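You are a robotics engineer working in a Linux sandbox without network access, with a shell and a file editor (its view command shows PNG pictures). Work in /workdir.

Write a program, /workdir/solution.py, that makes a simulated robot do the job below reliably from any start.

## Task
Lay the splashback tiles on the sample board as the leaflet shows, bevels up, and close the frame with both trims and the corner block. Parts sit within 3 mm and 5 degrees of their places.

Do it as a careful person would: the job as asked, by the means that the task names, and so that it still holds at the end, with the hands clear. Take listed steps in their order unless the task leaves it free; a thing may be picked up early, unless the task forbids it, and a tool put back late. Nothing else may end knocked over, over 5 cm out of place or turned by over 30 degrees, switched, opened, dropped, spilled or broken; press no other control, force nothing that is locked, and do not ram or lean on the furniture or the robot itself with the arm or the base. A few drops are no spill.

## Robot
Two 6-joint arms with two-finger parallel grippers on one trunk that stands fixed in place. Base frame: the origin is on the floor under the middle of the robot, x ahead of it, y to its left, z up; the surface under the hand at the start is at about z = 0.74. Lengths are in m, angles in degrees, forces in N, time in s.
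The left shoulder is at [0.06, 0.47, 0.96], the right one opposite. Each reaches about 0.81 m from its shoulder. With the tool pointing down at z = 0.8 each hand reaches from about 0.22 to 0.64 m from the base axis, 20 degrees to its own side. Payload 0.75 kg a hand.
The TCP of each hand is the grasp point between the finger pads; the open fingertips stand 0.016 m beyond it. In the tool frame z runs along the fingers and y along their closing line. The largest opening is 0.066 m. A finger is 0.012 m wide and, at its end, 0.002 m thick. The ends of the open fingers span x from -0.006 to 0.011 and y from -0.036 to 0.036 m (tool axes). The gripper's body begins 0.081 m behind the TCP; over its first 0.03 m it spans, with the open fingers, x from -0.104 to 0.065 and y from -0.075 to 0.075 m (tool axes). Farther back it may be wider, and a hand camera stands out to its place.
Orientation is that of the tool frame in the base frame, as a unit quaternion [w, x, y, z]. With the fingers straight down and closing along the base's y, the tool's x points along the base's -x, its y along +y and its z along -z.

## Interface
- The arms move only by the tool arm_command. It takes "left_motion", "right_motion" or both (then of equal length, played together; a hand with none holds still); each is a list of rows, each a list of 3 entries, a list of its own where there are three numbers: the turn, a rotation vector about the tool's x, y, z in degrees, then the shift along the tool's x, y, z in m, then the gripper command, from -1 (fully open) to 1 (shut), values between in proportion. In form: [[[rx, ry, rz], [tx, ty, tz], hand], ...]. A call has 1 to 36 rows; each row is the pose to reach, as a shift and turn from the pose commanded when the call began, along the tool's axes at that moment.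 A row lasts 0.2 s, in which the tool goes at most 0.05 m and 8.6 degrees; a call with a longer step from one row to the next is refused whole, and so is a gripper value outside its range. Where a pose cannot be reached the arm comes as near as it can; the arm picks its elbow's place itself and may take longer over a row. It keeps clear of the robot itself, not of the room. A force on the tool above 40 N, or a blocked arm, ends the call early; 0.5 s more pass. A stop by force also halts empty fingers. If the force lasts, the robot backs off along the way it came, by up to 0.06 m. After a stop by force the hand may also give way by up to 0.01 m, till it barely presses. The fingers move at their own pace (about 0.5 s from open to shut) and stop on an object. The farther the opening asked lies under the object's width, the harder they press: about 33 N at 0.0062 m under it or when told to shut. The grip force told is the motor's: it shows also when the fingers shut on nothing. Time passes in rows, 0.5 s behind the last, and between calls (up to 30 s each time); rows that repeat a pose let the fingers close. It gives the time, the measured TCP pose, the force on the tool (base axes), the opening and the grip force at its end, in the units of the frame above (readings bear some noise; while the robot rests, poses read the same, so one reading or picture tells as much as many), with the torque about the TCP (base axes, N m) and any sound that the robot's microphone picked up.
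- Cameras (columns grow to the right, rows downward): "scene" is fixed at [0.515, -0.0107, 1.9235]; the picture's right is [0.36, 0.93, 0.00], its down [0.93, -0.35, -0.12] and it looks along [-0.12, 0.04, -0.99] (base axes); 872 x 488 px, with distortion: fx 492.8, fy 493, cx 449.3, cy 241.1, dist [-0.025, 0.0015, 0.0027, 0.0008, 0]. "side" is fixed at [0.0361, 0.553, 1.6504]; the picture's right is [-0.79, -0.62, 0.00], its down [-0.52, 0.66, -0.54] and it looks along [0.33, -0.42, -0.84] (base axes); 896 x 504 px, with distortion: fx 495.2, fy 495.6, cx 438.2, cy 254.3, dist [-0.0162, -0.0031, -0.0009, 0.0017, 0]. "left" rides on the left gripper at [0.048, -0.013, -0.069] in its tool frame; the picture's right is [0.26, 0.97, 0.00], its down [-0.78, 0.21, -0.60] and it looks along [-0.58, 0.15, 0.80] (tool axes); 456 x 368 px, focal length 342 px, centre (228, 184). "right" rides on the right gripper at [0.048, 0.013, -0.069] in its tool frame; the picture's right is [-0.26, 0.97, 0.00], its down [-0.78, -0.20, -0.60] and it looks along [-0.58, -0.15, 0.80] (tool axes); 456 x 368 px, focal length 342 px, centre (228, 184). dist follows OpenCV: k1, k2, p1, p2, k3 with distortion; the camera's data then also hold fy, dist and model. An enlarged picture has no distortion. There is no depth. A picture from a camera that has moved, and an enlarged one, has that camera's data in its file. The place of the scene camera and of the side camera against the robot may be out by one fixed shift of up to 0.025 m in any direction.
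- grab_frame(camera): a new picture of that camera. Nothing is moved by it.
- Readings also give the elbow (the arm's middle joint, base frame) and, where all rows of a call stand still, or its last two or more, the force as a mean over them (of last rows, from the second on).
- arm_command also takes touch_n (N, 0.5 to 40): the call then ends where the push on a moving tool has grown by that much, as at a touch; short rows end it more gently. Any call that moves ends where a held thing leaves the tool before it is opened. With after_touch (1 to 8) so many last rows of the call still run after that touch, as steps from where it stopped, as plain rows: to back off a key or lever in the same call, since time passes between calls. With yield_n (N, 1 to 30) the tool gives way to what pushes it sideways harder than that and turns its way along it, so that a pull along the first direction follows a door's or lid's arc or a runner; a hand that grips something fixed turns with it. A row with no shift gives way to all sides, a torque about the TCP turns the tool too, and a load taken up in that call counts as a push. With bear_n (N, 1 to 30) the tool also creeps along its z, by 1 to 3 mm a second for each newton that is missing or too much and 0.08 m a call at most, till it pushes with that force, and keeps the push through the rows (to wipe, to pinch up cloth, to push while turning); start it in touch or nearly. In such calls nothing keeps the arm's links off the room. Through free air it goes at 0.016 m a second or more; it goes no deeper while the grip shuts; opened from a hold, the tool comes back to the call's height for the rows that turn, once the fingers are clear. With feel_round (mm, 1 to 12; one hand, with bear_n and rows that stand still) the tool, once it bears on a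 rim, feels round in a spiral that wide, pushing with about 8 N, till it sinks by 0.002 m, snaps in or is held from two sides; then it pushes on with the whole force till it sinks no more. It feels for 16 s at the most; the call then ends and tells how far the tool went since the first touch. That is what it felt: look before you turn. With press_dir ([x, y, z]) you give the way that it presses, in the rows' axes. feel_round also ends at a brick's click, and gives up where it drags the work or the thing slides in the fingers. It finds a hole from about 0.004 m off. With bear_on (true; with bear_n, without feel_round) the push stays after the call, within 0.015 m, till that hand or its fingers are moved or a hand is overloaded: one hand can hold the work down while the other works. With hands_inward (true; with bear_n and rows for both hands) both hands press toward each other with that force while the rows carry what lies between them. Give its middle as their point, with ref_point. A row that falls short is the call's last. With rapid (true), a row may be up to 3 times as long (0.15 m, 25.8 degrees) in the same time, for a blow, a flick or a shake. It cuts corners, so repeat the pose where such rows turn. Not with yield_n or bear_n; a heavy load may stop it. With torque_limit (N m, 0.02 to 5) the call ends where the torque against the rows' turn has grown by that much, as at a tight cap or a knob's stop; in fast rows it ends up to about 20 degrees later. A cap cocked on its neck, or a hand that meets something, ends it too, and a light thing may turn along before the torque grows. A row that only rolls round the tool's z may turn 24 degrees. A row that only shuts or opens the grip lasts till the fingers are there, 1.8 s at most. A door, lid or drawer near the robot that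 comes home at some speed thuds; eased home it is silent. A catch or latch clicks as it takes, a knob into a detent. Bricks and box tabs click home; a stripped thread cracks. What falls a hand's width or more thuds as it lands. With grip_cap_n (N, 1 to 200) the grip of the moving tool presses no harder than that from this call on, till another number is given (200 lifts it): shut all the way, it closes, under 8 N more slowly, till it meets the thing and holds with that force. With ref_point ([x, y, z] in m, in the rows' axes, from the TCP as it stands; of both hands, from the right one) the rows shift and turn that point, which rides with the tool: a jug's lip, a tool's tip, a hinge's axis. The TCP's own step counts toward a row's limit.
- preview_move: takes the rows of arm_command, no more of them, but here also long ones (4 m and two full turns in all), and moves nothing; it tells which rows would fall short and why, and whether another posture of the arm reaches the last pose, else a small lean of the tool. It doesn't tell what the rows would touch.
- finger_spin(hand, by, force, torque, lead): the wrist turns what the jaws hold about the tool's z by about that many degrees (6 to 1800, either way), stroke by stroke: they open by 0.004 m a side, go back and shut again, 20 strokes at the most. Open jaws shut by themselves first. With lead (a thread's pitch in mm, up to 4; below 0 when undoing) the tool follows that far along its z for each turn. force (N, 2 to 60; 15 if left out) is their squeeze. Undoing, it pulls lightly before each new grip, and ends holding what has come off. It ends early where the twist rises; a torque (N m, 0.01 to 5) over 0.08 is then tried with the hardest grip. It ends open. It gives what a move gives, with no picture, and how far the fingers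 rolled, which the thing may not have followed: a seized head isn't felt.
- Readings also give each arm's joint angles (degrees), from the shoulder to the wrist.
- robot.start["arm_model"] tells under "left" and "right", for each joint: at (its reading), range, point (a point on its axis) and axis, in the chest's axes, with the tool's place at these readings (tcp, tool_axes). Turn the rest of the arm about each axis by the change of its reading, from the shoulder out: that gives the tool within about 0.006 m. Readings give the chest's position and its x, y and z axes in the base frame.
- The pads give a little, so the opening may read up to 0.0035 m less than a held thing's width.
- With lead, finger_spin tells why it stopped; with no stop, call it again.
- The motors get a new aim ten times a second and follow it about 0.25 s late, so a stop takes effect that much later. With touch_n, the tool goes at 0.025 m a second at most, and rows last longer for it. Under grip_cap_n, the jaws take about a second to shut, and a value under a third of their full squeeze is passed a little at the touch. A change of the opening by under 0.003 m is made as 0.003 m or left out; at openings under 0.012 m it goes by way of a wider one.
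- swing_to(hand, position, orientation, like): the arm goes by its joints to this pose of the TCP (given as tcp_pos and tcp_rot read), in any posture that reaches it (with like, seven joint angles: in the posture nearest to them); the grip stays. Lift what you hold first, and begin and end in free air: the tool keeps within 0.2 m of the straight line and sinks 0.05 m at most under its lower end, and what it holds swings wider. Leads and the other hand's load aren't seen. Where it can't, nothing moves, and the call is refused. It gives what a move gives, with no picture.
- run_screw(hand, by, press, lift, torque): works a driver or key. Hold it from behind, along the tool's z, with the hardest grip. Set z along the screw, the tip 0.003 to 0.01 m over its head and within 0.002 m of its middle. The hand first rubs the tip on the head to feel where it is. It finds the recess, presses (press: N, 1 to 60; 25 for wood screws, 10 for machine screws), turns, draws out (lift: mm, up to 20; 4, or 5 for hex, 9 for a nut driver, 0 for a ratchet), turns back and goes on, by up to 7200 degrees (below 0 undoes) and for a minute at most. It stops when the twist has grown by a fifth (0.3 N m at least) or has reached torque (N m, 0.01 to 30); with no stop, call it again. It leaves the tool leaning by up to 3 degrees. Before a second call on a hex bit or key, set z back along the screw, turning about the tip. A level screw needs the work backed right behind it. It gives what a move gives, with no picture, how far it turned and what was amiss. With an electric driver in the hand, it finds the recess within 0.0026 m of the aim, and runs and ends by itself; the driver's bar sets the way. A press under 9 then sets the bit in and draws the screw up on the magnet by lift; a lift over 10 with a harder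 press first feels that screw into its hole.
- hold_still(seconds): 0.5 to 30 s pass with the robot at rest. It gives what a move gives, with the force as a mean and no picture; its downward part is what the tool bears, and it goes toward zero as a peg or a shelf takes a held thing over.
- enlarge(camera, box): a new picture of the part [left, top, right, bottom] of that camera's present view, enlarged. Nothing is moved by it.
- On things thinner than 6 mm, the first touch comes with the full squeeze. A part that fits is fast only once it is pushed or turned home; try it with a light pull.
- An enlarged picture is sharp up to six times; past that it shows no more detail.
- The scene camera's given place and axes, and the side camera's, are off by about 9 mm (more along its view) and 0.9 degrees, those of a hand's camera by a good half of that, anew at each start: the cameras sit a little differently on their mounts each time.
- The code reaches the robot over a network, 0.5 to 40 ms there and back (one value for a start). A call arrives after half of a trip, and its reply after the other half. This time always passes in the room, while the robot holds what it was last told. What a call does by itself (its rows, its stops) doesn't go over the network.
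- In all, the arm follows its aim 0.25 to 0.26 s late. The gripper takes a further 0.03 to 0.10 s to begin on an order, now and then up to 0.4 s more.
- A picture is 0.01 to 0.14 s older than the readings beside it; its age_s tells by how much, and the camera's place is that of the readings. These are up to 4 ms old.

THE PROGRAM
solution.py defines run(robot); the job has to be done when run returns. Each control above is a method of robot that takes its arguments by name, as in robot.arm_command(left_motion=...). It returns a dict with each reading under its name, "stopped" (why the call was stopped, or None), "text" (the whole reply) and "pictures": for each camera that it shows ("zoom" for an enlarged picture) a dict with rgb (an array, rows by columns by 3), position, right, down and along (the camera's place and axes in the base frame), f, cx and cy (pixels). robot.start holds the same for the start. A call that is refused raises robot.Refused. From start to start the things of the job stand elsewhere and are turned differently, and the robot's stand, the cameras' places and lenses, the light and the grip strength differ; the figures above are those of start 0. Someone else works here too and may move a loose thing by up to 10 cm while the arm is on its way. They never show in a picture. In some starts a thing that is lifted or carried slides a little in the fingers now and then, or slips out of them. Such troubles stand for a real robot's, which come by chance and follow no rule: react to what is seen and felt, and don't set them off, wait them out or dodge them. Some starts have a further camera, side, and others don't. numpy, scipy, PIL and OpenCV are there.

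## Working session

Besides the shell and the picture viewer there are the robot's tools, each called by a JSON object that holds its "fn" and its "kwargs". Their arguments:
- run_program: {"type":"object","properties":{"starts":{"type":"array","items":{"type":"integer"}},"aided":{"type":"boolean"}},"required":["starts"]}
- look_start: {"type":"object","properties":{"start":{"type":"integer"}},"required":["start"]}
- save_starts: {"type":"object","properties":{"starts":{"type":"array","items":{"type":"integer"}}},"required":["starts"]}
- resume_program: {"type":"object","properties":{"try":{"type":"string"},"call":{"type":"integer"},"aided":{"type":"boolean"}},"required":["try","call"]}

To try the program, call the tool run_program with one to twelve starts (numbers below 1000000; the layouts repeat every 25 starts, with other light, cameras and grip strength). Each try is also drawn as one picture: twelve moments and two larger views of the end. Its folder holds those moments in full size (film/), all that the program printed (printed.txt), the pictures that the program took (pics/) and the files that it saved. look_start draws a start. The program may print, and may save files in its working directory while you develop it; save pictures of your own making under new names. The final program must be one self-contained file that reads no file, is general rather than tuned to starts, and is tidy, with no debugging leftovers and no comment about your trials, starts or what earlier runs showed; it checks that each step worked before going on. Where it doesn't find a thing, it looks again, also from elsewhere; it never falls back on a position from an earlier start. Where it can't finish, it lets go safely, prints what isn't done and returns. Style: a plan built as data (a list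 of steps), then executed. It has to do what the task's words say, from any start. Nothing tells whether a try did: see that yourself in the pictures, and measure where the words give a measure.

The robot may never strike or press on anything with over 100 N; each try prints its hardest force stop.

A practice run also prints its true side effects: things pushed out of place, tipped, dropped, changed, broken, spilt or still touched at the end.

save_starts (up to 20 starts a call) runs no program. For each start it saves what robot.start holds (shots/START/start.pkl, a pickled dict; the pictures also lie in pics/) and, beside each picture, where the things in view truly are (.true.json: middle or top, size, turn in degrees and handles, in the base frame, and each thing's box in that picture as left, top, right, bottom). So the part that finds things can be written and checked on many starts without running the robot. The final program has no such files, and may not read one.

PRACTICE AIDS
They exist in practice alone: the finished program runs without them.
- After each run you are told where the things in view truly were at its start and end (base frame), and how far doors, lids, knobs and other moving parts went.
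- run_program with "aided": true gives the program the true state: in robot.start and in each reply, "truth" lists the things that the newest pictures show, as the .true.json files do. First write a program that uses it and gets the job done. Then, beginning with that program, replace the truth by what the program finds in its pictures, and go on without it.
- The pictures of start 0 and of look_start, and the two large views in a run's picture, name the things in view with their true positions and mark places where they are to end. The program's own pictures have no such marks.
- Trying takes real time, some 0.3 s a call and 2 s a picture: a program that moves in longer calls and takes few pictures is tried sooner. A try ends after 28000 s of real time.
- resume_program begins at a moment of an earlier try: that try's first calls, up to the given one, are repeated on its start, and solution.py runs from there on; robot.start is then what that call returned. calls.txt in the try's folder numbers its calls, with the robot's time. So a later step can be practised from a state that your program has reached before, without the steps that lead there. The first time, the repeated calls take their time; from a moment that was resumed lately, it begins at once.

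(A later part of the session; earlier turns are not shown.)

```bash
cd /workdir; cat src/d2_room.py
```

```text
# ---------------------------------------------------------------- the room, by the scene camera

WORK_AREA = np.array([(0.17, -0.72), (0.97, 0.68)])
SCENE_FOCUS = 1500
CLUTTER_HEIGHT = 0.16
STOCK = {"black tile": 5, "grey tile": 4, "green tile": 1, "half tile": 4,
         "long trim": 1, "short trim": 1, "corner block": 1}
SURE_SHARE = 0.8
LYING, ASKEW = spread(6, 0.01, 0.01, 4), spread(6, 5, 6, 5)
KNOWN = np.diag(spread(0.01, 0.01, 0.001, 0.001) ** 2)


class Trouble(Exception):
    """Something is not as planned; the room has to be looked at again."""


def near_misses(pose, shape):
    """The pose, and others near it from which a fit may begin."""
    swing = min(25 * DEG, 8 * MM / shape.size[0])
    misses = [(0, 0, 0), (0, 0, 1), (0, 0, -1), (0, -4, 0), (0, 4, 0), (-6, 0, 0), (6, 0, 0), (-13, 0, 0), (13, 0, 0)]
    misses += [(0, -13, 0), (0, 13, 0)] if shape.holes else [(0, -9, 0), (0, 9, 0), (-20, 0, 0), (20, 0, 0)]
    return [pose @ flat(along * MM, across * MM, 0, turned * swing) for along, across, turned in misses]


def overlap(part, other):
    """The least level shift that takes a part out of another thing, pins apart."""
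    points, shift = apply(inverse(other.pose) @ part.pose, part.shape.sole), np.zeros(3)
    for solid in other.shape.solids[:3]:
        sides = solid.normals[:, 2] == 0
        depths = solid.offsets[sides] - points[solid.depth(points) > 0] @ solid.normals[sides].T - 0.3 * MM
        depths = depths.max(0, initial=0)
        shift += solid.normals[sides][np.argmin(depths)] * depths.min()
    return other.pose[:3, :3] @ shift * (1, 1, 0)


def clashes(part, other):
    """Whether a part would have to lie in another thing, or be that very thing."""
    return np.linalg.norm(overlap(part, other)) > 2.5 * MM \
        or other.kind != "board" and np.linalg.norm((other.place - part.place)[:2]) < 6 * MM


def sheet_outline(margin):
    """Points round the leaflet's sheet, in the frame of the middle of its foot."""
    corners = rectangle(SHEET_HEIGHT / 2, 0, SHEET_HEIGHT + 2 * margin, SHEET_WIDTH + 2 * margin)
    points = np.vstack([np.linspace(a, b, 30, False) for a, b in zip(corners, np.roll(corners, -1, 0))])
    return points[:, :1] * SHEET_UP + points[:, 1:] * (0, 1, 0) + 4 * MM * UP


def find_leaflet(table, eye, board):
    """The pose of the leaflet that stands behind the board, by the outline of its paper."""
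    paper = cv2.blur(np.float32(table.likeness("neutral")), (3, 3))
    feet = np.array([(x, y, 0) for x in np.arange(15, 130, 3) for y in np.arange(-300, 0, 4)]) * MM
    feet, best = apply(board.pose, feet), (-np.inf, None)
    for yaw in yaw_of(board.pose) + np.arange(-16, 17, 1.5) * DEG:
        rays = feet[:, None] + np.vstack([sheet_outline(-5 * MM), sheet_outline(5 * MM)]) @ rot_z(yaw).T - eye
        cells = np.float32(table.cells(eye + rays * (MAP_Z - eye[2]) / rays[..., 2:])[..., ::-1])
        inner, outer = np.split(cv2.remap(paper, cells, None, cv2.INTER_NEAREST), 2, 1)
        known = np.split(cv2.remap(np.uint8(table.known), cells, None, cv2.INTER_NEAREST), 2, 1)[1]
        score = ((inner - outer) * known).sum(1)
        best = max(best, (score.max(), flat(*feet[np.argmax(score)], yaw)), key=lambda pair: pair[0])
    return best[1]


def find_clutter(table, board, parts):
    """Upright solids round the grey things bigger than a tile, such as cartons, that stand behind the board."""
    for part in parts:
        table.blank(part.pose, part.shape.solids[0])
    grey = cv2.morphologyEx(np.uint8(table.likeness("neutral") > 0.5), cv2.MORPH_OPEN, np.ones((4, 4)))
    grey[:int(table.cells(board.place + 0.1)[0])] = 0
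    grey = cv2.morphologyEx(grey, cv2.MORPH_CLOSE, cv2.getStructuringElement(cv2.MORPH_ELLIPSE, (25, 25)))
    hulls = [cv2.convexHull(outline, clockwise=True)[:, 0, ::-1]
             for outline in cv2.findContours(grey, cv2.RETR_EXTERNAL, cv2.CHAIN_APPROX_SIMPLE)[0]]
    return [Prism(table.point(hull), 0, TABLE_Z + CLUTTER_HEIGHT, "neutral") for hull in hulls
            if np.ptp(hull, axis=0).max() * CELL > 1.15 * TILE_LENGTH]


def lightness(views, camera, tile):
    """Brightness of a tile's faces against its surroundings; gloss only ever adds, so the darker ones count."""
    x, y = np.array(tile.shape.size[:2]) / 2 - BEVEL[0] / 2
    line, z = np.linspace(-0.8, 0.8, 12), TILE_HEIGHT - BEVEL[1] / 2
    faces = [[(t * x, s * y, z) for t in line] for s in (-1, 1)] + [[(s * x, t * y, z) for t in line] for s in (-1, 1)]
    faces.append([(t * x * 0.8, t * y * 0.8, TILE_HEIGHT) for t in line])
    view = max(views, key=lambda v: v.shows(v.project(camera, apply(tile.pose, faces))).sum())
    pixels = view.project(camera, apply(tile.pose, faces))
    shades = sorted(np.median(face[shown]) for face, shown in zip(view.sample(pixels).mean(-1), view.shows(pixels))
                    if shown.any())
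    around = view.rgb[::4, ::4].reshape(-1, 3)
    wood = around[np.abs(tint_of(around) - TINTS["wood"]).max(1) < 0.15]
    return shades[len(shades) // 4] / np.median(wood.mean(1))


def find_hole(view, camera, pose):
    """The middle, in this pose's axes, of the dark disc in oak near its origin; None if it is hidden."""
    offsets = np.array(lattice((-14, 14, 113), (-4, 4, 33), (0, 0, 1))) * MM
    ring = np.array([heading(angle) for angle in np.arange(16) * np.pi / 8])
    inner, outer, wood = (view.sample(view.project(camera, apply(pose, offsets[:, None] + ring * radius)))
                          for radius in HOLE_RADIUS + np.array([-0.7, 0.7, 1.8]) * MM)
    contrast = np.minimum(np.log((outer.sum(-1) + 20) / (inner.sum(-1) + 20)), 1) * (tint_of(wood)[..., 0] > 0.15)
    best = np.argmax(contrast.sum(1))
    return offsets[best, :2] if (contrast[best] > 0.25).sum() >= 13 else None


class Room:
    """The board, the leaflet and the parts, as far as they have been seen."""

    def __init__(self, robot):
        self.robot, self.whole = robot, View(robot.start["pictures"]["scene"])
        self.camera = self.whole.given
        self.board = self.leaflet = self.front = self.memory = None
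        self.parts, self.lost, self.clutter, self.stale = [], [], [], True

    @property
    def things(self):
        return [self.board] + self.parts

    def mask(self, view, camera):
        foot = np.array([(x, y, 0) for x in (0, STAND_DEPTH) for y in (-SHEET_WIDTH / 2, SHEET_WIDTH / 2)])
        points = apply(self.leaflet, np.vstack([sheet_outline(4 * MM), foot]))
        ahead = points[(points - camera[:3, 3]) @ camera[:3, 2] > 0.03]
        if len(ahead) > 2:
            view.hide(camera, ahead)

    def photograph(self, low, high, focus=SCENE_FOCUS):
        """Enlarged views from the scene camera that together show this part of the table."""
        size = np.array(self.whole.clear.shape[::-1])
        box = size * max(self.whole.f / focus, 1 / 6)
        grid = [(x, y, TABLE_Z) for x in np.linspace(low[0], high[0], 30) for y in np.linspace(low[1], high[1], 50)]
        pixels = self.whole.project(self.camera, np.array(grid))
        pixels = np.clip(pixels[((pixels > -10) & (pixels < size + 10)).all(1)], 0, size)
        if len(pixels) == 0:
            return []
        first, last = pixels.min(0), pixels.max(0) - box
        counts = np.ceil(np.maximum(last - first, 0) / (0.9 * box)).astype(int) + 1
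        lines = [np.linspace(a, b, n) if n > 1 else [(a + b) / 2] for a, b, n in zip(first, last, counts)]
        views = []
        for corner in np.clip(list(itertools.product(*lines)), 0, size - box):
            if (np.abs(pixels - corner - box / 2) < 0.45 * box).all(1).any():
                reply = self.robot.enlarge(camera="scene", box=[int(v) for v in (*corner, *(corner + box))])
                views.append(View(reply["pictures"]["zoom"]))
        return views

    def find_board(self, views):
        table = TableMap(views, self.camera, *WORK_AREA)
        size = np.array([DEPTH, SPAN]) + TRIM_WIDTH
        _, x, y, yaw = table.search("blue", size, np.arange(-10, 11, 2) * DEG)[0]
        board = Thing("board", flat(x, y, TABLE_Z, yaw) @ flat(*size / 2, 0))
        found = fit(views, self.camera, np.diag(spread(10, 20, 1, 1) ** 2), [board], {board: LYING}, (10, 6, 3, 2, 2))
        if not found.confirms(board):
            raise Trouble("the board is not seen")
        self.board, self.camera = board, found.camera
        self.leaflet = find_leaflet(TableMap(views, self.camera, WORK_AREA[0], WORK_AREA[1] + (0.2, 0)),
                                    self.camera[:3, 3], board)

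    def support(self, point):
        """The height of the table, or of the slab, under a point."""
        on_slab = self.board.shape.solids[0].depth(np.r_[apply(inverse(self.board.pose), point)[:2], SLAB / 2]) > 0
        return TABLE_Z + SLAB * on_slab

    def resting(self, part, things):
        """The pose in which the part comes to rest, about where it is, on the table and on these things."""
        shape, level = part.shape, flat(*part.place[:2], TABLE_Z, yaw_of(part.pose))
        points = shape.sole * np.r_[1 - 5 * MM / np.array(shape.size[:2]), 0]
        for x in shape.holes:
            points = points[np.hypot(points[:, 0] - x, points[:, 1]) > HOLE_RADIUS + 1.5 * MM]
        heights = np.maximum(tops(apply(level, points), things) - TABLE_Z, 0)
        along, across, height = linprog([0, 0, 1], -(points + UP), -heights, bounds=(None, None)).x
        return level @ frame(rot_y(-np.arctan(along)) @ rot_x(np.arctan(across)), height * UP)

    def levelled(self, pose):
        """The pose laid flat on the table or the slab."""
        return flat(*pose[:2, 3], self.support(pose[:3, 3]), yaw_of(pose))

    def unsunk(self, part):
        """The part's pose, raised as far as a corner of it would lie in the table or the slab."""
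        corners = apply(part.pose, part.shape.corners)
        return shifted(part.pose, UP * max(min(map(self.support, corners)) - corners[:, 2].min(), 0))

    def rests(self, part):
        """Whether the part lies flat on the table or the slab."""
        return np.abs(apply(part.pose, part.shape.corners)[:, 2] - self.support(part.place)).max() < 2.5 * MM

    @property
    def ceiling(self):
        """The height above which the hand and its load may travel."""
        return TABLE_Z + SLAB + TRIM_HEIGHT + 14 * MM

    def headroom(self, points):
        """How far the points stay from the leaflet and the other tall things."""
        local = apply(inverse(self.leaflet), points)
        gap = np.max([-local @ rot_y(SHEET_LEAN)[:, 0], np.abs(local[:, 1]) - SHEET_WIDTH / 2,
                      local[:, 2] - SHEET_HEIGHT * SHEET_UP[2]], 0).min()
        return min([gap] + [-solid.depth(points).max() for solid in self.clutter]) - 6 * MM

    def clearance(self, points, level, skip=None):
        """How far the points stay from all that rises above this level."""
        gap = self.headroom(points) if points[:, 2].min() > level - 1.5 * MM else -np.inf
        points = points[points[:, 2] < level + 50 * MM]
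        middle = points.mean(0)
        radius = np.linalg.norm(points - middle, axis=1).max() + 15 * MM
        for thing in self.things:
            origin = (middle - thing.place) @ thing.pose[:3, :3]
            for solid in thing.shape.solids if thing is not skip else ():
                if thing.place[2] + solid.top > level + 2 * MM \
                        and np.linalg.norm(origin - solid.middle) < radius + solid.radius:
                    gap = min(gap, -solid.depth((points - thing.place) @ thing.pose[:3, :3]).max())
        return gap

    def examine(self, views, camera, kind, start):
        """The part of this kind that lies about here, if the pictures bear it out.

        It has to rest on lower things, and cannot lie over edges of theirs that are plainly seen.
        """
        shape = SHAPES[kind]
        views = [v for v in views if v.shows(v.project(camera, apply(start, shape.corners))).any()]
        others = [t for t in self.things if np.linalg.norm(t.place - start[:3, 3]) < 0.25 or t is self.board]
        below = [t for t in others if t.place[2] < start[2, 3] - 2 * MM or t is self.board]
        postures = [(start, False)] + [(start @ turned, True) for turned in shape.turns[:len(shape.turns) // 2]
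                                       if kind in TOPPLED]
        results = []
        for middle, toppled in postures if views else ():
            for pose in near_misses(middle, shape):
                part = Thing(kind, pose, toppled)
                for reaches in ((6, 3), (3, 2)):
                    part.pose = self.resting(part, below)
                    doubt = LYING if self.rests(part) else ASKEW
                    found = fit(views, camera, KNOWN, others + [part], {part: doubt}, reaches)
                afloat = np.abs(apply(part.pose - self.resting(part, below), part.shape.corners)[:, 2]).max() > 5 * MM
                part.pose, part.share = self.unsunk(part), found.share(part)
                if found.confirms(part) and not afloat and not any(clashes(part, other) for other in others):
                    merit, covered = found.matched[part].sum() * part.share, 0
                    if not self.rests(part):
                        bare, merit = fit(views, camera, KNOWN, others, {}, (2,)), 0.85 * merit
                        covered = sum((bare.matched[t] - found.matched[t]).sum() for t in below[1:])
                    if covered < 0.4 * merit:
                        results.append((merit * (0.9 if results else 1), part))
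                if part.share > 0.9 and not afloat or part.share < 0.25 and not results:
                    break
        return max(results, key=lambda pair: pair[0])[1] if results else None

    def missing(self, *kinds):
        return sum(STOCK[kind] for kind in kinds) - sum(part.kind in kinds for part in self.parts)

    def unsure(self, *kinds):
        """How many parts of these kinds are missing or doubtful."""
        return self.missing(*kinds) + sum(part.kind in kinds and part.share < SURE_SHARE for part in self.parts)

    def admit(self, part):
        """Adds a part that was missing; one that is clearly seen also takes the place of a doubtful one."""
        weakest = min((old for old in self.parts if old.kind == part.kind), key=lambda old: old.share, default=part)
        if self.missing(part.kind):
            self.parts.append(part)
        elif weakest.share < SURE_SHARE < part.share - 0.05:
            self.parts[self.parts.index(weakest)] = part

    def forget(self, part):
        self.parts.remove(part)
        self.lost.append(part)

    def search(self, views, camera, before=None, least=0.0):
        """Seeks the parts that are unsure: beside the known ones, or where it looked otherwise before."""
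        table, settled = TableMap(views, camera, *WORK_AREA), []
        if before is not None:
            table.blank_unchanged(before)
            settled = list(self.parts)
        for solid in self.board.shape.solids[1:3]:
            table.blank(self.board.pose, solid)
        for kinds in (("grey tile", "black tile"), ("green tile",), ("half tile",),
                      ("long trim",), ("short trim",), ("corner block",)):
            if not self.unsure(*kinds):
                continue
            for part in set(self.parts) - set(settled):
                table.blank(part.pose, part.shape.solids[0])
            shape, wanted = SHAPES[kinds[0]], [kind for kind in kinds if self.unsure(kind)]
            yaws = np.arange(0, shape.period, min(10 * DEG, 8 * MM / shape.size[0]))
            for score, x, y, yaw in table.search(shape.solids[0].tint, shape.size, yaws, self.unsure(*kinds) + 8):
                ray = camera[:3, 3] - (x, y, MAP_Z)
                top = max(tops(np.array([(x, y, MAP_Z)]), self.things)[0], TABLE_Z) + shape.size[2]
                start = flat(*(x, y) + ray[:2] * (top - MAP_Z) / ray[2], self.ceiling, yaw)
                part = score > 0.3 and self.unsure(*kinds) and self.examine(views, camera, wanted[0], start)
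                if part and part.share > least:
                    part.kind = wanted[len(wanted) > 1 and int(lightness(views, camera, part) < 0.87)]
                    self.admit(part)

    def refine(self, trim):
        """Improves a held trim's pose by those of its holes that the arm does not hide."""
        rows, misses = [np.diag(1 / np.array([6 * MM, 0.5 * MM, 0.25 * DEG]))], [np.zeros(3)]
        for x in trim.shape.holes:
            mouth = trim.pose @ flat(x, 0, TRIM_HEIGHT)
            view, *_ = self.photograph(mouth[:2, 3] - 0.01, mouth[:2, 3] + 0.01, 2 * SCENE_FOCUS)
            offset = find_hole(view, self.camera, mouth)
            if offset is not None:
                rows.append(np.array([(1, 0, 0), (0, 1, x)]) / (0.3 * MM))
                misses.append(offset / (0.3 * MM))
        along, across, yaw = np.linalg.lstsq(np.vstack(rows), np.concatenate(misses), rcond=None)[0]
        trim.pose = trim.pose @ flat(along, across, 0, yaw)

    def recheck(self, views):
        """Brings the parts that these views show up to date, drops those that are gone, and parts any that overlap."""
        def shown(part):
            corners = apply(part.pose, part.shape.corners)
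            return np.any([view.shows(view.project(self.camera, corners)) for view in views], 0).mean() > 0.7

        parts = list(filter(shown, self.parts))
        found = fit(views, self.camera, KNOWN, self.things, dict.fromkeys(parts, LYING), (5, 3, 2))
        for part in sorted((part for part in parts if found.stations[part].sum() >= 10), key=found.share):
            part.share = found.share(part)
            if part.share < 0.9 or not self.rests(part):
                self.parts.remove(part)
                better = self.examine(views, self.camera, part.kind, part.pose)
                (self.parts if better or found.confirms(part) else self.lost).append(better or part)
        for part, other in 4 * list(itertools.permutations(self.things, 2)):
            if part in parts:
                part.pose = shifted(part.pose, overlap(part, other) / 2)

    def recall(self, views):
        """Seeks the lost parts where they were last seen, since something may only have covered them."""
        for part in self.lost:
            again = self.missing(part.kind) and self.examine(views, self.camera, part.kind, part.pose)
            self.parts += [again] if again else []

    def survey(self, points=None):
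        """Looks at the table round these points, or at all of it, and seeks what is missing."""
        views = self.photograph(*WORK_AREA if points is None else (points.min(0), points.max(0)))
        first, unsure = self.board is None, self.unsure(*STOCK)
        if first:
            self.find_board(views)
        for view in views:
            self.mask(view, self.camera)
        if self.missing(*STOCK) and not first:
            self.recall(views)
            self.search(views, self.camera, self.memory)
        self.recheck(views)
        short = self.missing(*STOCK)
        if short and not first:
            self.search(views, self.camera, self.memory)
        if self.unsure(*STOCK) and (short or points is None):
            self.search(views, self.camera)
        self.stale = points is not None and (self.stale or self.unsure(*STOCK) > unsure)
        table = TableMap(views, self.camera, *WORK_AREA)
        if first:
            self.camera = fit(views, self.camera, np.diag(spread(1, 10, 0.7, 0.01) ** 2), self.things,
                              dict.fromkeys(self.things, LYING), (4, 2, 2)).camera
            self.front = min(apply(t.pose, t.shape.corners)[:, 0].min() for t in self.things)
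            self.memory = TableMap(views, self.camera, *WORK_AREA).rgb
        elif not self.missing(*STOCK):
            self.memory[table.known], self.lost = table.rgb[table.known], []
        if points is None:
            self.clutter = find_clutter(table, self.board, self.parts)
        return views
```

```bash
cd /workdir; cat src/i_hands.py src/j_job.py
```

```text
# ---------------------------------------------------------------- what the hands do

NEARBY = spread(0.8, 0.01, 0.01, 0.8)
HELD = np.array([6 * MM, 0.3 * MM, 3 * MM, 0.3 * DEG, 4 * DEG, 0.15 * DEG])
# Spin against the arm's heading, and tilt, of the views by which an arm learns its errors.
CALIBRATION = np.array([(0, 10), (70, 6), (140, -22), (-30, 25), (-85, 12)]) * DEG
PRESS_FORCE, PUSH_FORCE, FLOOR_FRICTION, TIP_STIFFNESS = 10.0, 30.0, 0.5, 2.0 / MM
HOVER, PIN_ENTRY, PIN_ENTERED, PIN_APPROACH = 15.5 * MM, 12.8 * MM, 10.3 * MM, 6.5 * MM
# How far below its release a load is sent on its pins, with the force along it and the turn that rock it there.
ROCKING = np.array([(0, 3, 0), (1.5, 0, 1.5), (3, 4, 0), (4, 0, 2)]) * (MM, 1, DEG)
PIN_SEARCH = np.array([(0, 0), (0, 0), (0.7, 0), (-0.7, 0), (0, 0.9), (0, -0.9), (1.4, 0), (-1.4, 0),
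                       (0.6, 0.6), (-0.6, -0.6), (0.6, -0.6), (-0.6, 0.6)]) * MM


def park_joints(side):
    sign = np.sign(SHOULDERS[side][1])
    return joints_for(side, frame(rot_z(-sign * 90 * DEG) @ DOWN, (0.08, 0.2 * sign, 1.02)))


def level_miss(pose, goal, points):
    """How far, seen from above, these points lie from where the goal would have them."""
    return (apply(pose, points) - apply(goal, points))[:, :2].ravel()


class Hands:
    """Moves one arm at a time while the other waits out of the scene camera's view."""

    def __init__(self, robot, room):
        self.robot, self.room = robot, room
        self.arms = [Arm(robot, side) for side in SHOULDERS]
        self.planner = Planner(room, self.arms)
        self.gone = []

    def outline(self, arm, opening=None):
        """Points of the hand and its load, in the tool frame."""
        points = hand_points(arm.width if opening is None else opening)
        return points if arm.load is None else np.vstack([points, apply(inverse(arm.grip), arm.load.shape.corners)])

    def hoisted(self, pose, points):
        return shifted(pose, UP * max(self.room.ceiling - apply(pose, points)[:, 2].min(), 0))

    def travel(self, arm, pose, opening=None):
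        """Rises clear of all things and goes to the pose, or to above it where it lies lower."""
        for other in self.arms:
            if other is not arm:
                self.park(other)
        arm.busy, points = True, np.vstack([self.outline(arm), self.outline(arm, opening)])
        start = self.hoisted(arm.tool, points)
        rise = arm.line(arm.tool, start, 0.08) if start[2, 3] > arm.tool[2, 3] + 6 * MM else []
        if rise and opening not in (None, arm.opening):
            arm.follow(rise)
            rise = []
        goal = arm.joints_at(self.hoisted(pose, points))
        arm.follow(rise + self.planner.route(arm, arm.joints_at(start), goal, points), opening)
        if arm.load:
            arm.load.pose = arm.tool @ inverse(arm.grip)
        if np.abs((arm.q - np.clip(goal, JOINT_LOW, JOINT_HIGH)) * JOINT_LEVER).max() > 0.03:
            raise Trouble(f"the {arm.side} arm does not get where it is sent")

    def withdraw(self, arm):
        """Rises clear of all things, and makes sure of the commanded pose."""
        points = self.outline(arm)
        arm.glide(self.hoisted(arm.tool, points))
        arm.swing(arm.aim)

    def park(self, arm):
        if arm.busy:
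            if arm.calibrated:
                self.put_aside(arm)
                self.travel(arm, arm.tool_at(park_joints(arm.side)), OPEN)
            arm.swing(park_joints(arm.side))
            arm.busy = False

    def picture(self, arm):
        return View(self.robot.grab_frame(camera=arm.side)["pictures"][arm.side])

    def glance(self, arm):
        """A view past the fingers, and where the camera is expected to be for it."""
        view = self.picture(arm)
        hide_fingers(view, arm.mount, arm.width)
        view.screens = [Thing("leaflet", self.room.leaflet @ frame(rot_x(90 * DEG)))]
        return view, arm.expected_camera(view)

    def look(self, arm, part=None, guesses=(), rough=False):
        """Corrects the arm's errors, notes what has gone, and finds the part from the best (pose, doubt) guess."""
        view, expected = self.glance(arm)
        camera, covariance, _ = expected
        start = align_roughly(view, camera, self.room.things) if rough else camera
        results, carried = [], part is not None and part is arm.load
        for pose, doubt in guesses or [(None, None)]:
            known = [thing for thing in self.room.things if thing is not part]
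            others = [replace(thing) for thing in known]
            twins = [replace(part, pose=pose)] if part else []
            doubts = {**dict.fromkeys(others[1:], NEARBY), **dict.fromkeys(twins, doubt)}
            found = fit([view], camera, covariance, others + twins, doubts,
                        (20, 12, 8, 4, 2, 2) if rough else (14, 8, 4, 2, 2), start, carried)
            self.gone = [thing for thing, copy in zip(known + [part], others + twins) if found.refutes(copy)]
            present = others[:1] + [thing for thing in others[1:] if not found.refutes(thing)]
            surprise = difference(found.camera, camera)
            plausible = surprise @ np.linalg.solve(covariance, surprise) < 20
            if plausible and found.share(*present, *twins) > 0.6 and all(
                    found.confirms(twin, 6 if carried else 10)
                    and twin.place[2] > self.room.support(twin.place) - 1.5 * MM for twin in twins):
                merit = sum(found.matched[twin].sum() for twin in twins) * (0.85 if doubt is ASKEW else 1)
                results.append((merit * (0.7 if carried and results else 1), found, twins))
                if found.share(*twins) > 0.85:
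                    break
        if not results:
            return False
        _, found, twins = max(results, key=lambda result: result[0])
        arm.learn(expected, found)
        if part:
            part.pose = arm.tool @ arm.mount @ inverse(found.camera) @ twins[0].pose if carried else twins[0].pose
        return True

    def inspect(self, arm, part, rotation):
        """Finds a part from close by: lying flat if the picture allows it, else askew."""
        lookout = self.planner.lookout(arm, rotation, part.place)
        if lookout is None:
            raise Trouble(f"there is no place from which to look at the {part.kind}")
        self.travel(arm, lookout, OPEN)
        guesses = [(pose, LYING) for pose in near_misses(self.room.levelled(part.pose), part.shape)]
        guesses.insert(len(guesses) if self.room.rests(part) else 0, (part.pose, ASKEW))
        if not self.look(arm, part, guesses):
            self.room.forget(part)
            raise Trouble(f"the {part.kind} is not where it should be")

    def scout(self):
        """Goes over the table with the hands' cameras, for parts that the scene camera has not found."""
        for y, x in itertools.product(np.arange(-0.6, 0.61, 0.2), (0.3, 0.48, 0.66)):
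            sight = np.array([x, y, TABLE_Z])
            arm = min(self.arms, key=lambda arm: np.linalg.norm(sight - SHOULDERS[arm.side]))
            pose = self.planner.lookout(arm, rot_z(arm.bearing(sight)) @ DOWN, sight, 0.17)
            if pose is not None and self.room.missing(*STOCK):
                self.travel(arm, pose, OPEN)
                self.look(arm)
                view, (camera, *_) = self.glance(arm)
                self.room.mask(view, camera)
                self.room.search([view], camera, least=SURE_SHARE)

    def calibrate(self, arm):
        """Finds the camera's place on the hand, then the arm's errors from views that agree with each other."""
        shoulder, board = SHOULDERS[arm.side], self.room.board.pose
        corner = apply(board, np.clip(apply(inverse(board), shoulder), (-0.17, -0.27, 0), (-0.03, -0.03, 0)))
        sights = sorted((p.place for p in self.room.parts), key=lambda p: np.linalg.norm(p - (corner + shoulder) / 2))
        fitting, agreed = 0, []
        for (spin, tilt), sight in zip(itertools.cycle(CALIBRATION), [corner] * 2 + sights[:2] + [corner] + sights):
            if agreed.count(False) == 2 or not any(agreed):
                arm.doubt, agreed = np.diag(ERROR_SPREAD ** 2), []
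            rotation = rot_z(arm.bearing(sight) + spin) @ rot_y(-tilt) @ DOWN
            lookout = self.planner.lookout(arm, rotation, sight, 0.12 if agreed else 0.2)
            if lookout is None:
                continue
            self.travel(arm, lookout, OPEN)
            if fitting < 0.7:
                shots = []
                for opening in (OPEN / 2, OPEN):
                    arm.set_fingers(opening)
                    shots.append((self.picture(arm), arm.width))
                arm.mount, fitting = fit_mount(shots, camera_mount(arm.side))
            agreed.append(fitting >= 0.7 and self.look(arm, rough=True))
            if sum(agreed) == len(CALIBRATION):
                arm.calibrated = True
                return
        raise Trouble(f"the {arm.side} arm cannot be calibrated")

    def check_load(self, arm):
        if not -5 * MM < arm.width - arm.load.shape.size[1] < 2 * MM:
            raise Trouble(f"the {arm.load.kind} is not held")

    def check_presence(self, part):
        if part in self.gone:
            self.room.forget(part)
            raise Trouble(f"the {part.kind} has gone from under the hand")

    def take(self, arm, part, grip):
        width = part.shape.size[1]
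        self.travel(arm, part.pose @ grip, width + GRASP_ROOM)
        self.look(arm, part, [(part.pose, NEARBY)])
        self.check_presence(part)
        tool = part.pose @ grip
        arm.settle(lambda pose: level_miss(pose, tool, [TIP]), 2.5 * MM, 2)
        if arm.descend(tool) > 3 * MM:
            raise Trouble(f"the fingers do not get down round the {part.kind}")
        arm.set_fingers(width - 9 * MM)
        miss = (part.place - (arm.tool @ inverse(grip))[:3, 3]) @ arm.tool[:3, :3]
        arm.load, arm.grip, arm.source = part, squared(grip @ frame(None, -miss)), part.pose
        self.check_load(arm)

    def look_at_load(self, arm, closely=False):
        """Finds how the load lies in the fingers; only the scene camera tells how far along a trim is held."""
        part, grip = arm.load, squared(arm.grip)
        trim = part.kind.endswith("trim")
        self.check_load(arm)
        slips = [flat(slide * MM, 0, 0) for slide in ((0,) if trim else (0, -6, 6, -12, 12))]
        slips += [frame(rot_y(angle * DEG)) for angle in (-10, 10)]
        doubt = HELD * (1, 1, 1, 1, min(part.shape.size[0] / 0.05, 1), 1)
        if not self.look(arm, part, [(arm.tool @ inverse(grip) @ slip, doubt) for slip in slips]):
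            raise Trouble(f"the {part.kind} does not lie well in the fingers")
        if trim:
            part.pose = part.pose @ flat((inverse(part.pose) @ arm.tool - grip)[0] @ np.r_[TIP, 1], 0, 0)
            if closely:
                self.room.refine(part)
        arm.grip = inverse(part.pose) @ arm.tool

    def choose(self, arm, spots):
        """The best of the spots for the load as it is held, and the load's pose there."""
        _, spot, pose = self.planner.hold(arm, arm.load, arm.grip, spots)
        if spot is None:
            raise Trouble(f"the {arm.load.kind} cannot be set down as it is held")
        return spot, pose

    def lower(self, arm, height):
        """Brings the load straight down until its middle would be at this height."""
        arm.glide(shifted(arm.tool, UP * (height - (arm.tool @ inverse(arm.grip))[2, 3])), 0.03, free=False)
        arm.load.pose = arm.tool @ inverse(arm.grip)

    def release(self, arm):
        """Opens the fingers; a toppled part that is let go on its edge falls on to its face as they draw back."""
        part, arm.load = arm.load, None
        arm.set_fingers(part.shape.size[1] + RELEASE_ROOM)
        middle = apply(part.pose, part.shape.solids[0].middle)
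        if part.toppled and part.pose[2, 2] < 0.8:
            arm.glide(arm.tool @ flat(0, 0, -25 * MM), 0.03)
            part.toppled = False
        part.pose = flat(*middle[:2], self.room.support(middle), yaw_of(part.pose))

    def set_down(self, arm, pose):
        """Lowers the load on to a level place; tells whether it has met nothing on the way."""
        corners = arm.load.shape.corners
        arm.glide(shifted(pose, UP * HOVER) @ arm.grip)
        arm.settle(lambda tool: level_miss(tool @ inverse(arm.grip), pose, corners), 1.0 * MM, 5)
        self.lower(arm, pose[2, 3] - 2 * MM)
        return apply(arm.load.pose - pose, corners)[:, 2].max() < 4.5 * MM

    def thread(self, arm, pose, drop):
        """Lowers the load over its pins; tells whether they have entered.

        The shoulder alone brings it to them: its arc is known beforehand, however the joint jerks.
        """
        def arrival(tool):
            q = arm.joints_at(tool)
            return arm.tool_at(q + arm.dip(q, (tool @ inverse(arm.grip) - entry)[2, 3])) @ inverse(arm.grip)

        def height():
            return (arm.tool @ inverse(arm.grip) - pose)[2, 3]

        part, entry = arm.load, shifted(pose, UP * PIN_ENTRY)
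        holes, q = [(x, 0, 0) for x in part.shape.holes], arm.joints_at(entry @ arm.grip)
        arm.glide(arm.tool_at(q - arm.dip(q, PIN_APPROACH)))
        self.look_at_load(arm, closely=True)
        arm.settle(lambda tool: level_miss(arrival(tool), entry, holes), 0.7 * MM, 8)
        q, start = arm.q, height()
        for depth in start - np.array([6, 3]) * MM:
            if height() > PIN_ENTERED:
                arm.follow(np.linspace(arm.q, q + arm.dip(q, depth), 6)[1:], free=False)
        if height() > PIN_ENTERED:
            return False
        for depth, force, spin in ROCKING:
            arm.glide(shifted(pose, UP * (drop - depth)) @ arm.grip, 0.03, free=False)
            if height() < drop + 1.2 * MM:
                break
            arm.rock(pose[:3, 0] * force, spin)
        arm.glide(arm.tool, free=False)
        self.look_at_load(arm)
        misses = np.abs(apply(part.pose, holes) - apply(pose, holes))
        return misses[:, 2].mean() < 6.5 * MM + drop / 2 and (misses < (3.5 * MM, 3.5 * MM, TRIM_HEIGHT)).all()

    def put(self, arm, spots):
        """Brings the load to one of the spots, and lets go only once it is down."""
        part = arm.load
        for offset in PIN_SEARCH if spots[0].drop else PIN_SEARCH[:2]:
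            _, pose = self.choose(arm, spots)
            self.travel(arm, pose @ arm.grip)
            self.look_at_load(arm)
            spot, pose = self.choose(arm, spots)
            if np.abs(level_miss(part.pose, pose, [(-0.1, 0, 0), (0.1, 0, 0)])).max() > 0.02:
                self.travel(arm, pose @ arm.grip)
                self.look_at_load(arm)
            if self.thread(arm, pose @ flat(*offset, 0), spot.drop) if spot.drop else self.set_down(arm, pose):
                return self.release(arm)
        raise Trouble(f"the {part.kind} does not go down")

    def put_aside(self, arm):
        """Sets the load down without a look at it: on a free place, or else where it was taken."""
< truncated lines 288-289 >
...rm.width < arm.opening + 2 * MM:
            self.room.parts.remove(part)
            arm.load = None
        elif part:
            spots = itertools.islice(self.planner.free_spots(part), 120)
            _, spot, pose = self.planner.hold(arm, part, arm.grip, spots)
            pose = pose if spot else arm.source
            self.travel(arm, pose @ arm.grip)
            self.lower(arm, pose[2, 3])
            self.release(arm)

    def carry(self, plan):
        arm, part, planned = plan.arm, plan.part, plan.pose
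        part.pose = planned
        self.inspect(arm, part, (part.pose @ plan.grip)[:3, :3])
        if np.abs(level_miss(part.pose, planned, part.shape.corners)).max() < 4 * MM:
            self.take(arm, part, plan.grip)
            self.put(arm, plan.spots)

    def poise(self, arm, start):
        """Brings the shut fingertips over the start of a stroke, after a look from there."""
        self.travel(arm, start, OPEN)
        self.look(arm)
        arm.set_fingers(0.0)
        arm.settle(lambda pose: level_miss(pose, start, [TIP]), 2 * MM, 2)

    def push(self, stroke, ahead, expected):
        """Pushes a tile by its side, stopping short at first because the joints move in jerks; it forces nothing."""
        def shortfall(pose):
            return np.maximum((apply(end, [TIP]) - apply(pose, [TIP])) @ ahead, 0)

        arm, tile, start, end = stroke.arm, stroke.part, stroke.start, shifted(stroke.start, stroke.shift)
        self.poise(arm, start)
        self.check_presence(tile)
        if arm.descend(start) > 3.5 * MM:
            raise Trouble(f"the fingers do not get down beside the {tile.kind}")
        arm.glide(shifted(end, -ahead * 0.8 * MM), 0.025, free=False)
        for _ in range(3):
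            if np.linalg.norm(arm.force) + TIP_STIFFNESS * shortfall(arm.tool) > PUSH_FORCE:
                arm.troubles.append(arm.aim)
                break
            arm.settle(shortfall, 0.35 * MM, 1)
        arm.glide(shifted(arm.tool, UP * 0.03 - ahead * 3 * MM), 0.08)
        tile.pose = expected

    def bear_on(self, stroke):
        """Presses the shut fingertips on a part's top and draws them along, if the stroke has a shift."""
        arm, start = stroke.arm, shifted(stroke.start, -UP * 1.5 * MM)
        self.poise(arm, start)
        arm.glide(shifted(start, UP * 4 * MM))
        start = shifted(start, UP * max((arm.tool - start)[2, 3] - 4 * MM, 0) * (arm.force[2] > 11))
        down = -UP * PRESS_FORCE
        along = down + unit(stroke.shift) * PRESS_FORCE * FLOOR_FRICTION
        forces = [*np.linspace(0 * down, down, 6), down, along]
        arm.follow(arm.line(arm.tool, start, 0.02) + [arm.loaded(arm.joints_at(start), force) for force in forces]
                   + [arm.loaded(q, along) for q in arm.line(start, shifted(start, stroke.shift), 0.035)], free=False)
        height = (arm.tool - stroke.start)[2, 3]
        arm.follow([arm.loaded(arm.q, force) for force in (down, down / 2)]
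                   + arm.line(arm.tool, shifted(arm.tool, UP * 0.03), 0.05))
        return height


# ---------------------------------------------------------------- the plan

PITCH = 49.5 * MM
# (cost, height) at which to let go on the pins: low, unless the fingers would meet the tiles.
PIN_DROPS = [(0, 3.5 * MM), (1.3, 5 * MM), (2.6, 6.5 * MM), (4, 8 * MM)]


@dataclass(frozen=True)
class Slot:
    """A part's place in the board's frame."""
    kind: str
    x: float
    y: float
    yaw: float
    where: str

    def __str__(self):
        return f"the {self.kind} {self.where}"


@dataclass(frozen=True)
class Step:
    """An action of the job, with where a tile is aimed and how far sideways it may end, in mm from its slot.

    The aim lies a little toward the fixed trims, which leaves the loose trims room.
    """
    action: str
    slots: tuple = ()
    aim: tuple = (1.2, 0.7)
    leeway: tuple = (-0.4, 2.4)


def tile_row(number, *kinds):
    """The slots of a row, from left to right; rows count from the far trim."""
    slots, left = [], 3 * PITCH - SPAN / 2
    for kind in kinds:
        length = PITCH if kind == "half tile" else 2 * PITCH
        slots.append(Slot(kind, (2.5 - number) * PITCH - DEPTH / 2, left - length / 2, 90 * DEG,
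                          f"in row {number}, place {len(slots) + 1}"))
        left -= length
    return tuple(slots)


ROWS = (tile_row(1, "black tile", "black tile", "black tile"),
        tile_row(2, "half tile", "grey tile", "grey tile", "half tile"),
        tile_row(3, "black tile", "green tile", "black tile"),
        tile_row(4, "half tile", "grey tile", "grey tile", "half tile"))
FRAME = (Slot("corner block", NEAR_LINE, RIGHT_LINE, 0.0, "on the corner pin"),
         Slot("long trim", NEAR_LINE, -SPAN / 2, 90 * DEG, "on the near pins"),
         Slot("short trim", -DEPTH / 2, RIGHT_LINE, 0.0, "on the right pins"))
SLOTS = sum(ROWS, ()) + FRAME

# The pins leave no room to bring the last row's right half tile in last: it goes in early and a
# little aside, and the check of the row pushes it home, short of closing all the joints before it.
PLAN = [Step("prepare"),
        *(step for row in ROWS[:3] for step in (*(Step("lay", (slot,)) for slot in row), Step("check", row))),
        Step("lay", ROWS[3][:1]),
        Step("lay", ROWS[3][3:], aim=(0.8, -4.0), leeway=(-6.0, -3.0)),
        Step("lay", ROWS[3][1:2]),
        Step("lay", ROWS[3][2:3]),
        Step("check", sum(ROWS, ()), aim=(0.8, 0.4)),
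        *(Step("pin", (slot,)) for slot in FRAME),
        Step("check", SLOTS, aim=(0.8, 0.4))]


# ---------------------------------------------------------------- doing it

class Job:
    """Each action works from what the room is known to hold, so it can be begun again after trouble."""

    def __init__(self, robot):
        self.room = Room(robot)
        self.hands = Hands(robot, self.room)
        self.planner = self.hands.planner
        self.mishaps = (Trouble, robot.Refused, ValueError, cv2.error)
        self.begun = set()

    def place(self, slot, offset=(0, 0)):
        return self.room.board.pose @ flat(slot.x + offset[0], slot.y + offset[1], SLAB, slot.yaw)

    def misfit(self, part, pose):
        """How far each corner lies from where this pose would have it, in the board's axes."""
        pose = min((pose @ turned for turned in part.shape.turns), key=lambda p: -p[:3, 0] @ part.pose[:3, 0])
        return (apply(part.pose, part.shape.corners) - apply(pose, part.shape.corners)) @ self.room.board.pose[:3, :3]

    def fills(self, part, slot, tolerance):
        misfit = self.misfit(part, self.place(slot))
        return part.kind == slot.kind and np.linalg.norm(misfit.mean(0)) < tolerance and np.abs(misfit).max() < 7 * MM

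    def unfinished(self, slots):
        return [slot for slot in slots if not any(self.fills(part, slot, 3 * MM) for part in self.room.parts)]

    def survey(self, part=None):
        """Takes the arms out of the way and looks at the whole table, or at a part and, if it is there, the board."""
        for arm in self.hands.arms:
            self.hands.park(arm)
        if part is None:
            return self.room.survey()
        points = apply(part.pose, part.shape.corners)
        if self.room.support(part.place) > TABLE_Z:
            return self.room.survey(np.vstack([points, [self.place(slot)[:3, 3] for slot in SLOTS]]))
        return self.room.survey(np.vstack([points - 0.03, points + 0.03]))

    def settled(self, part, besides=None):
        return any(self.fills(part, slot, 6.5 * MM) for slot in self.begun - {besides})

    def aside(self, part):
        return self.room.rests(part) and self.room.support(part.place) == TABLE_Z

    def candidates(self, slot):
        """The parts that are free to go into the slot; one that lies on the board or on another comes alone."""
        def free():
            return [part for part in self.room.parts if part.kind == slot.kind and not self.settled(part, slot)]

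        if self.room.stale or not free():
            self.survey()
            if self.room.missing(*STOCK):
                self.hands.scout()
        if not free():
            raise Trouble(f"no {slot.kind} is seen")
        goal = self.place(slot)[:3, 3]
        parts = sorted(free(), key=lambda part: (self.aside(part), np.linalg.norm(part.place - goal)))
        return parts if self.aside(parts[0]) else parts[:1]

    def clearing(self, parts, barred=lambda place: False):
        """A carry that takes the first of these parts that can be taken to a free place at its side of the table."""
        for part in parts:
            spots = self.planner.table_spots(part, barred, near=(0.35, np.sign(part.place[1]) * 0.3))
            carry = self.planner.carry([part], spots)
            if carry:
                return carry
        return None

    def fetch(self, parts, spots):
        """Moves one of the parts on its way: carried, or else dragged; or takes away what may be in that way."""
        def in_way(place):
            return abs(place[1]) < 0.15 or np.linalg.norm(place - parts[0].place) < 0.12

        others = sorted((part for part in self.room.parts if part not in parts and not self.settled(part)),
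                        key=lambda part: np.linalg.norm(part.place - parts[0].place))
        move = (self.planner.carry(parts, spots)
                or self.clearing(part for part in others if not self.aside(part))
                or cheapest(filter(None, (self.planner.drag(part, spots) for part in parts)))
                or self.clearing((part for part in others if in_way(part.place)), in_way))
        if move is None:
            raise Trouble(f"no {parts[0].kind} can be reached")
        if isinstance(move, Carry):
            self.hands.carry(move)
        else:
            self.hands.inspect(move.arm, move.part, move.start[:3, :3])
            move = self.planner.drag(move.part, spots) or move
            self.hands.bear_on(move)
            move.part.pose = shifted(move.part.pose, move.shift)
        self.survey(move.part)

    def prepare(self, step):
        self.survey()
        for arm in self.hands.arms[::-1]:
            self.hands.calibrate(arm)

    def lay(self, step):
        """Brings a tile near its slot and pushes it home; tells whether anything had to be moved."""
        (slot,), (right, left) = step.slots, step.leeway
        goal, nudges = self.place(slot, np.multiply(step.aim, MM)), 0
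        for moves in range(20):
            tile, *_ = tiles = self.candidates(slot)
            misfit = self.misfit(tile, goal) / MM
            off, (xs, ys) = np.abs(misfit.mean(0)[:2]), (misfit[:, :2] + step.aim).T
            near = np.abs(misfit).max() < 4.5 and self.room.rests(tile)
            home = xs.min() > -0.4 and right < ys.min() and ys.max() < left
            if near and (home or nudges == 4):
                return moves > 0
            push = self.planner.push(tile, goal, 0.4 * MM * nudges) if off.min() < 15 and off.max() < 115 else None
            if push:
                self.hands.push(*push)
                self.survey(tile)
                nudges += near
            elif near:
                return moves > 0
            else:
                self.fetch(tiles, self.planner.staging(tile, goal))
        raise Trouble(f"{slot} does not go home")

    def press(self, part, along, draw=0.0):
        """Bears on a part near this place along it, and draws it so far that way; tells how high it stays."""
        contacts = [(1 - share, share * along) for share in (0.85, 0.6, 0.3, 0)]
        stroke = self.planner.press(part, contacts, part.pose[:3, 0] * np.sign(along) * draw)
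        if stroke is None:
            raise Trouble(f"the {part.kind} cannot be pressed")
        height = self.hands.bear_on(stroke)
        if height < -4 * MM:
            raise Trouble(f"the {part.kind} is not under the fingers")
        return height

    def pin(self, step):
        """Sets a trim or the block on its pins and presses it down, which tells whether it is seated."""
        slot, = step.slots
        for _ in range(10):
            part, = self.candidates(slot)
            if part.toppled:
                self.fetch([part], self.planner.tipped_spots(part))
                continue
            if np.abs(self.misfit(part, self.place(slot))).max() > 2.5 * MM:
                self.fetch([part], [Spot(cost, self.place(slot), drop) for cost, drop in PIN_DROPS])
                continue
            holes = part.shape.holes
            heights = [self.press(part, hole) for hole in holes]
            if np.ptp(heights) > 3 * MM:
                # One end rests on its neighbour, and drops when it is drawn off that.
                self.press(part, holes[np.argmin(heights)], 4 * MM)
                heights = [self.press(part, hole) for hole in holes]
            if max(heights) < 2.2 * MM:
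                return True
            part.pose = shifted(part.pose, UP * max(np.mean(heights), 3 * MM))
        raise Trouble(f"{slot} does not go down")

    def check(self, step):
        """Looks at the whole table from above, and puts right what is amiss in these slots."""
        for _ in range(3):
            self.survey()
            amiss = [self.lay(Step("lay", (slot,), step.aim)) for slot in step.slots if slot not in FRAME]
            amiss += [self.pin(Step("pin", (slot,))) for slot in self.unfinished(step.slots) if slot in FRAME]
            if not any(amiss):
                break

    def let_go(self):
        """Sets down whatever is still held, and takes the hands away."""
        self.room.stale = True
        for arm in self.hands.arms:
            for _ in range(3):
                try:
                    if arm.busy and arm.calibrated:
                        self.hands.withdraw(arm)
                    self.hands.park(arm)
                except self.mishaps as mishap:
                    print(f"While letting go: {mishap}.")

    def do(self, step):
        """Does a step, beginning it again from a new look after trouble; tells whether that worked."""
        self.begun.update(step.slots)
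        for arm in self.hands.arms:
            arm.troubles = []
        for attempt in range(9):
            try:
                if attempt == 4:
                    self.prepare(step)
                getattr(self, step.action)(step)
                return True
            except self.mishaps as mishap:
                print(f"Trouble: {mishap}.")
                for arm in self.hands.arms:
                    arm.troubles += [arm.aim] * arm.busy
                self.let_go()
        return False


def run(robot):
    job = Job(robot)
    for step in PLAN:
        if not job.do(step) and step.action != "check":
            break
    job.let_go()
    left = job.unfinished(SLOTS) if job.room.board else SLOTS
    print("Not done: " + "; ".join(map(str, left)) + "." if left else "All tiles are laid and the frame is closed.")
```

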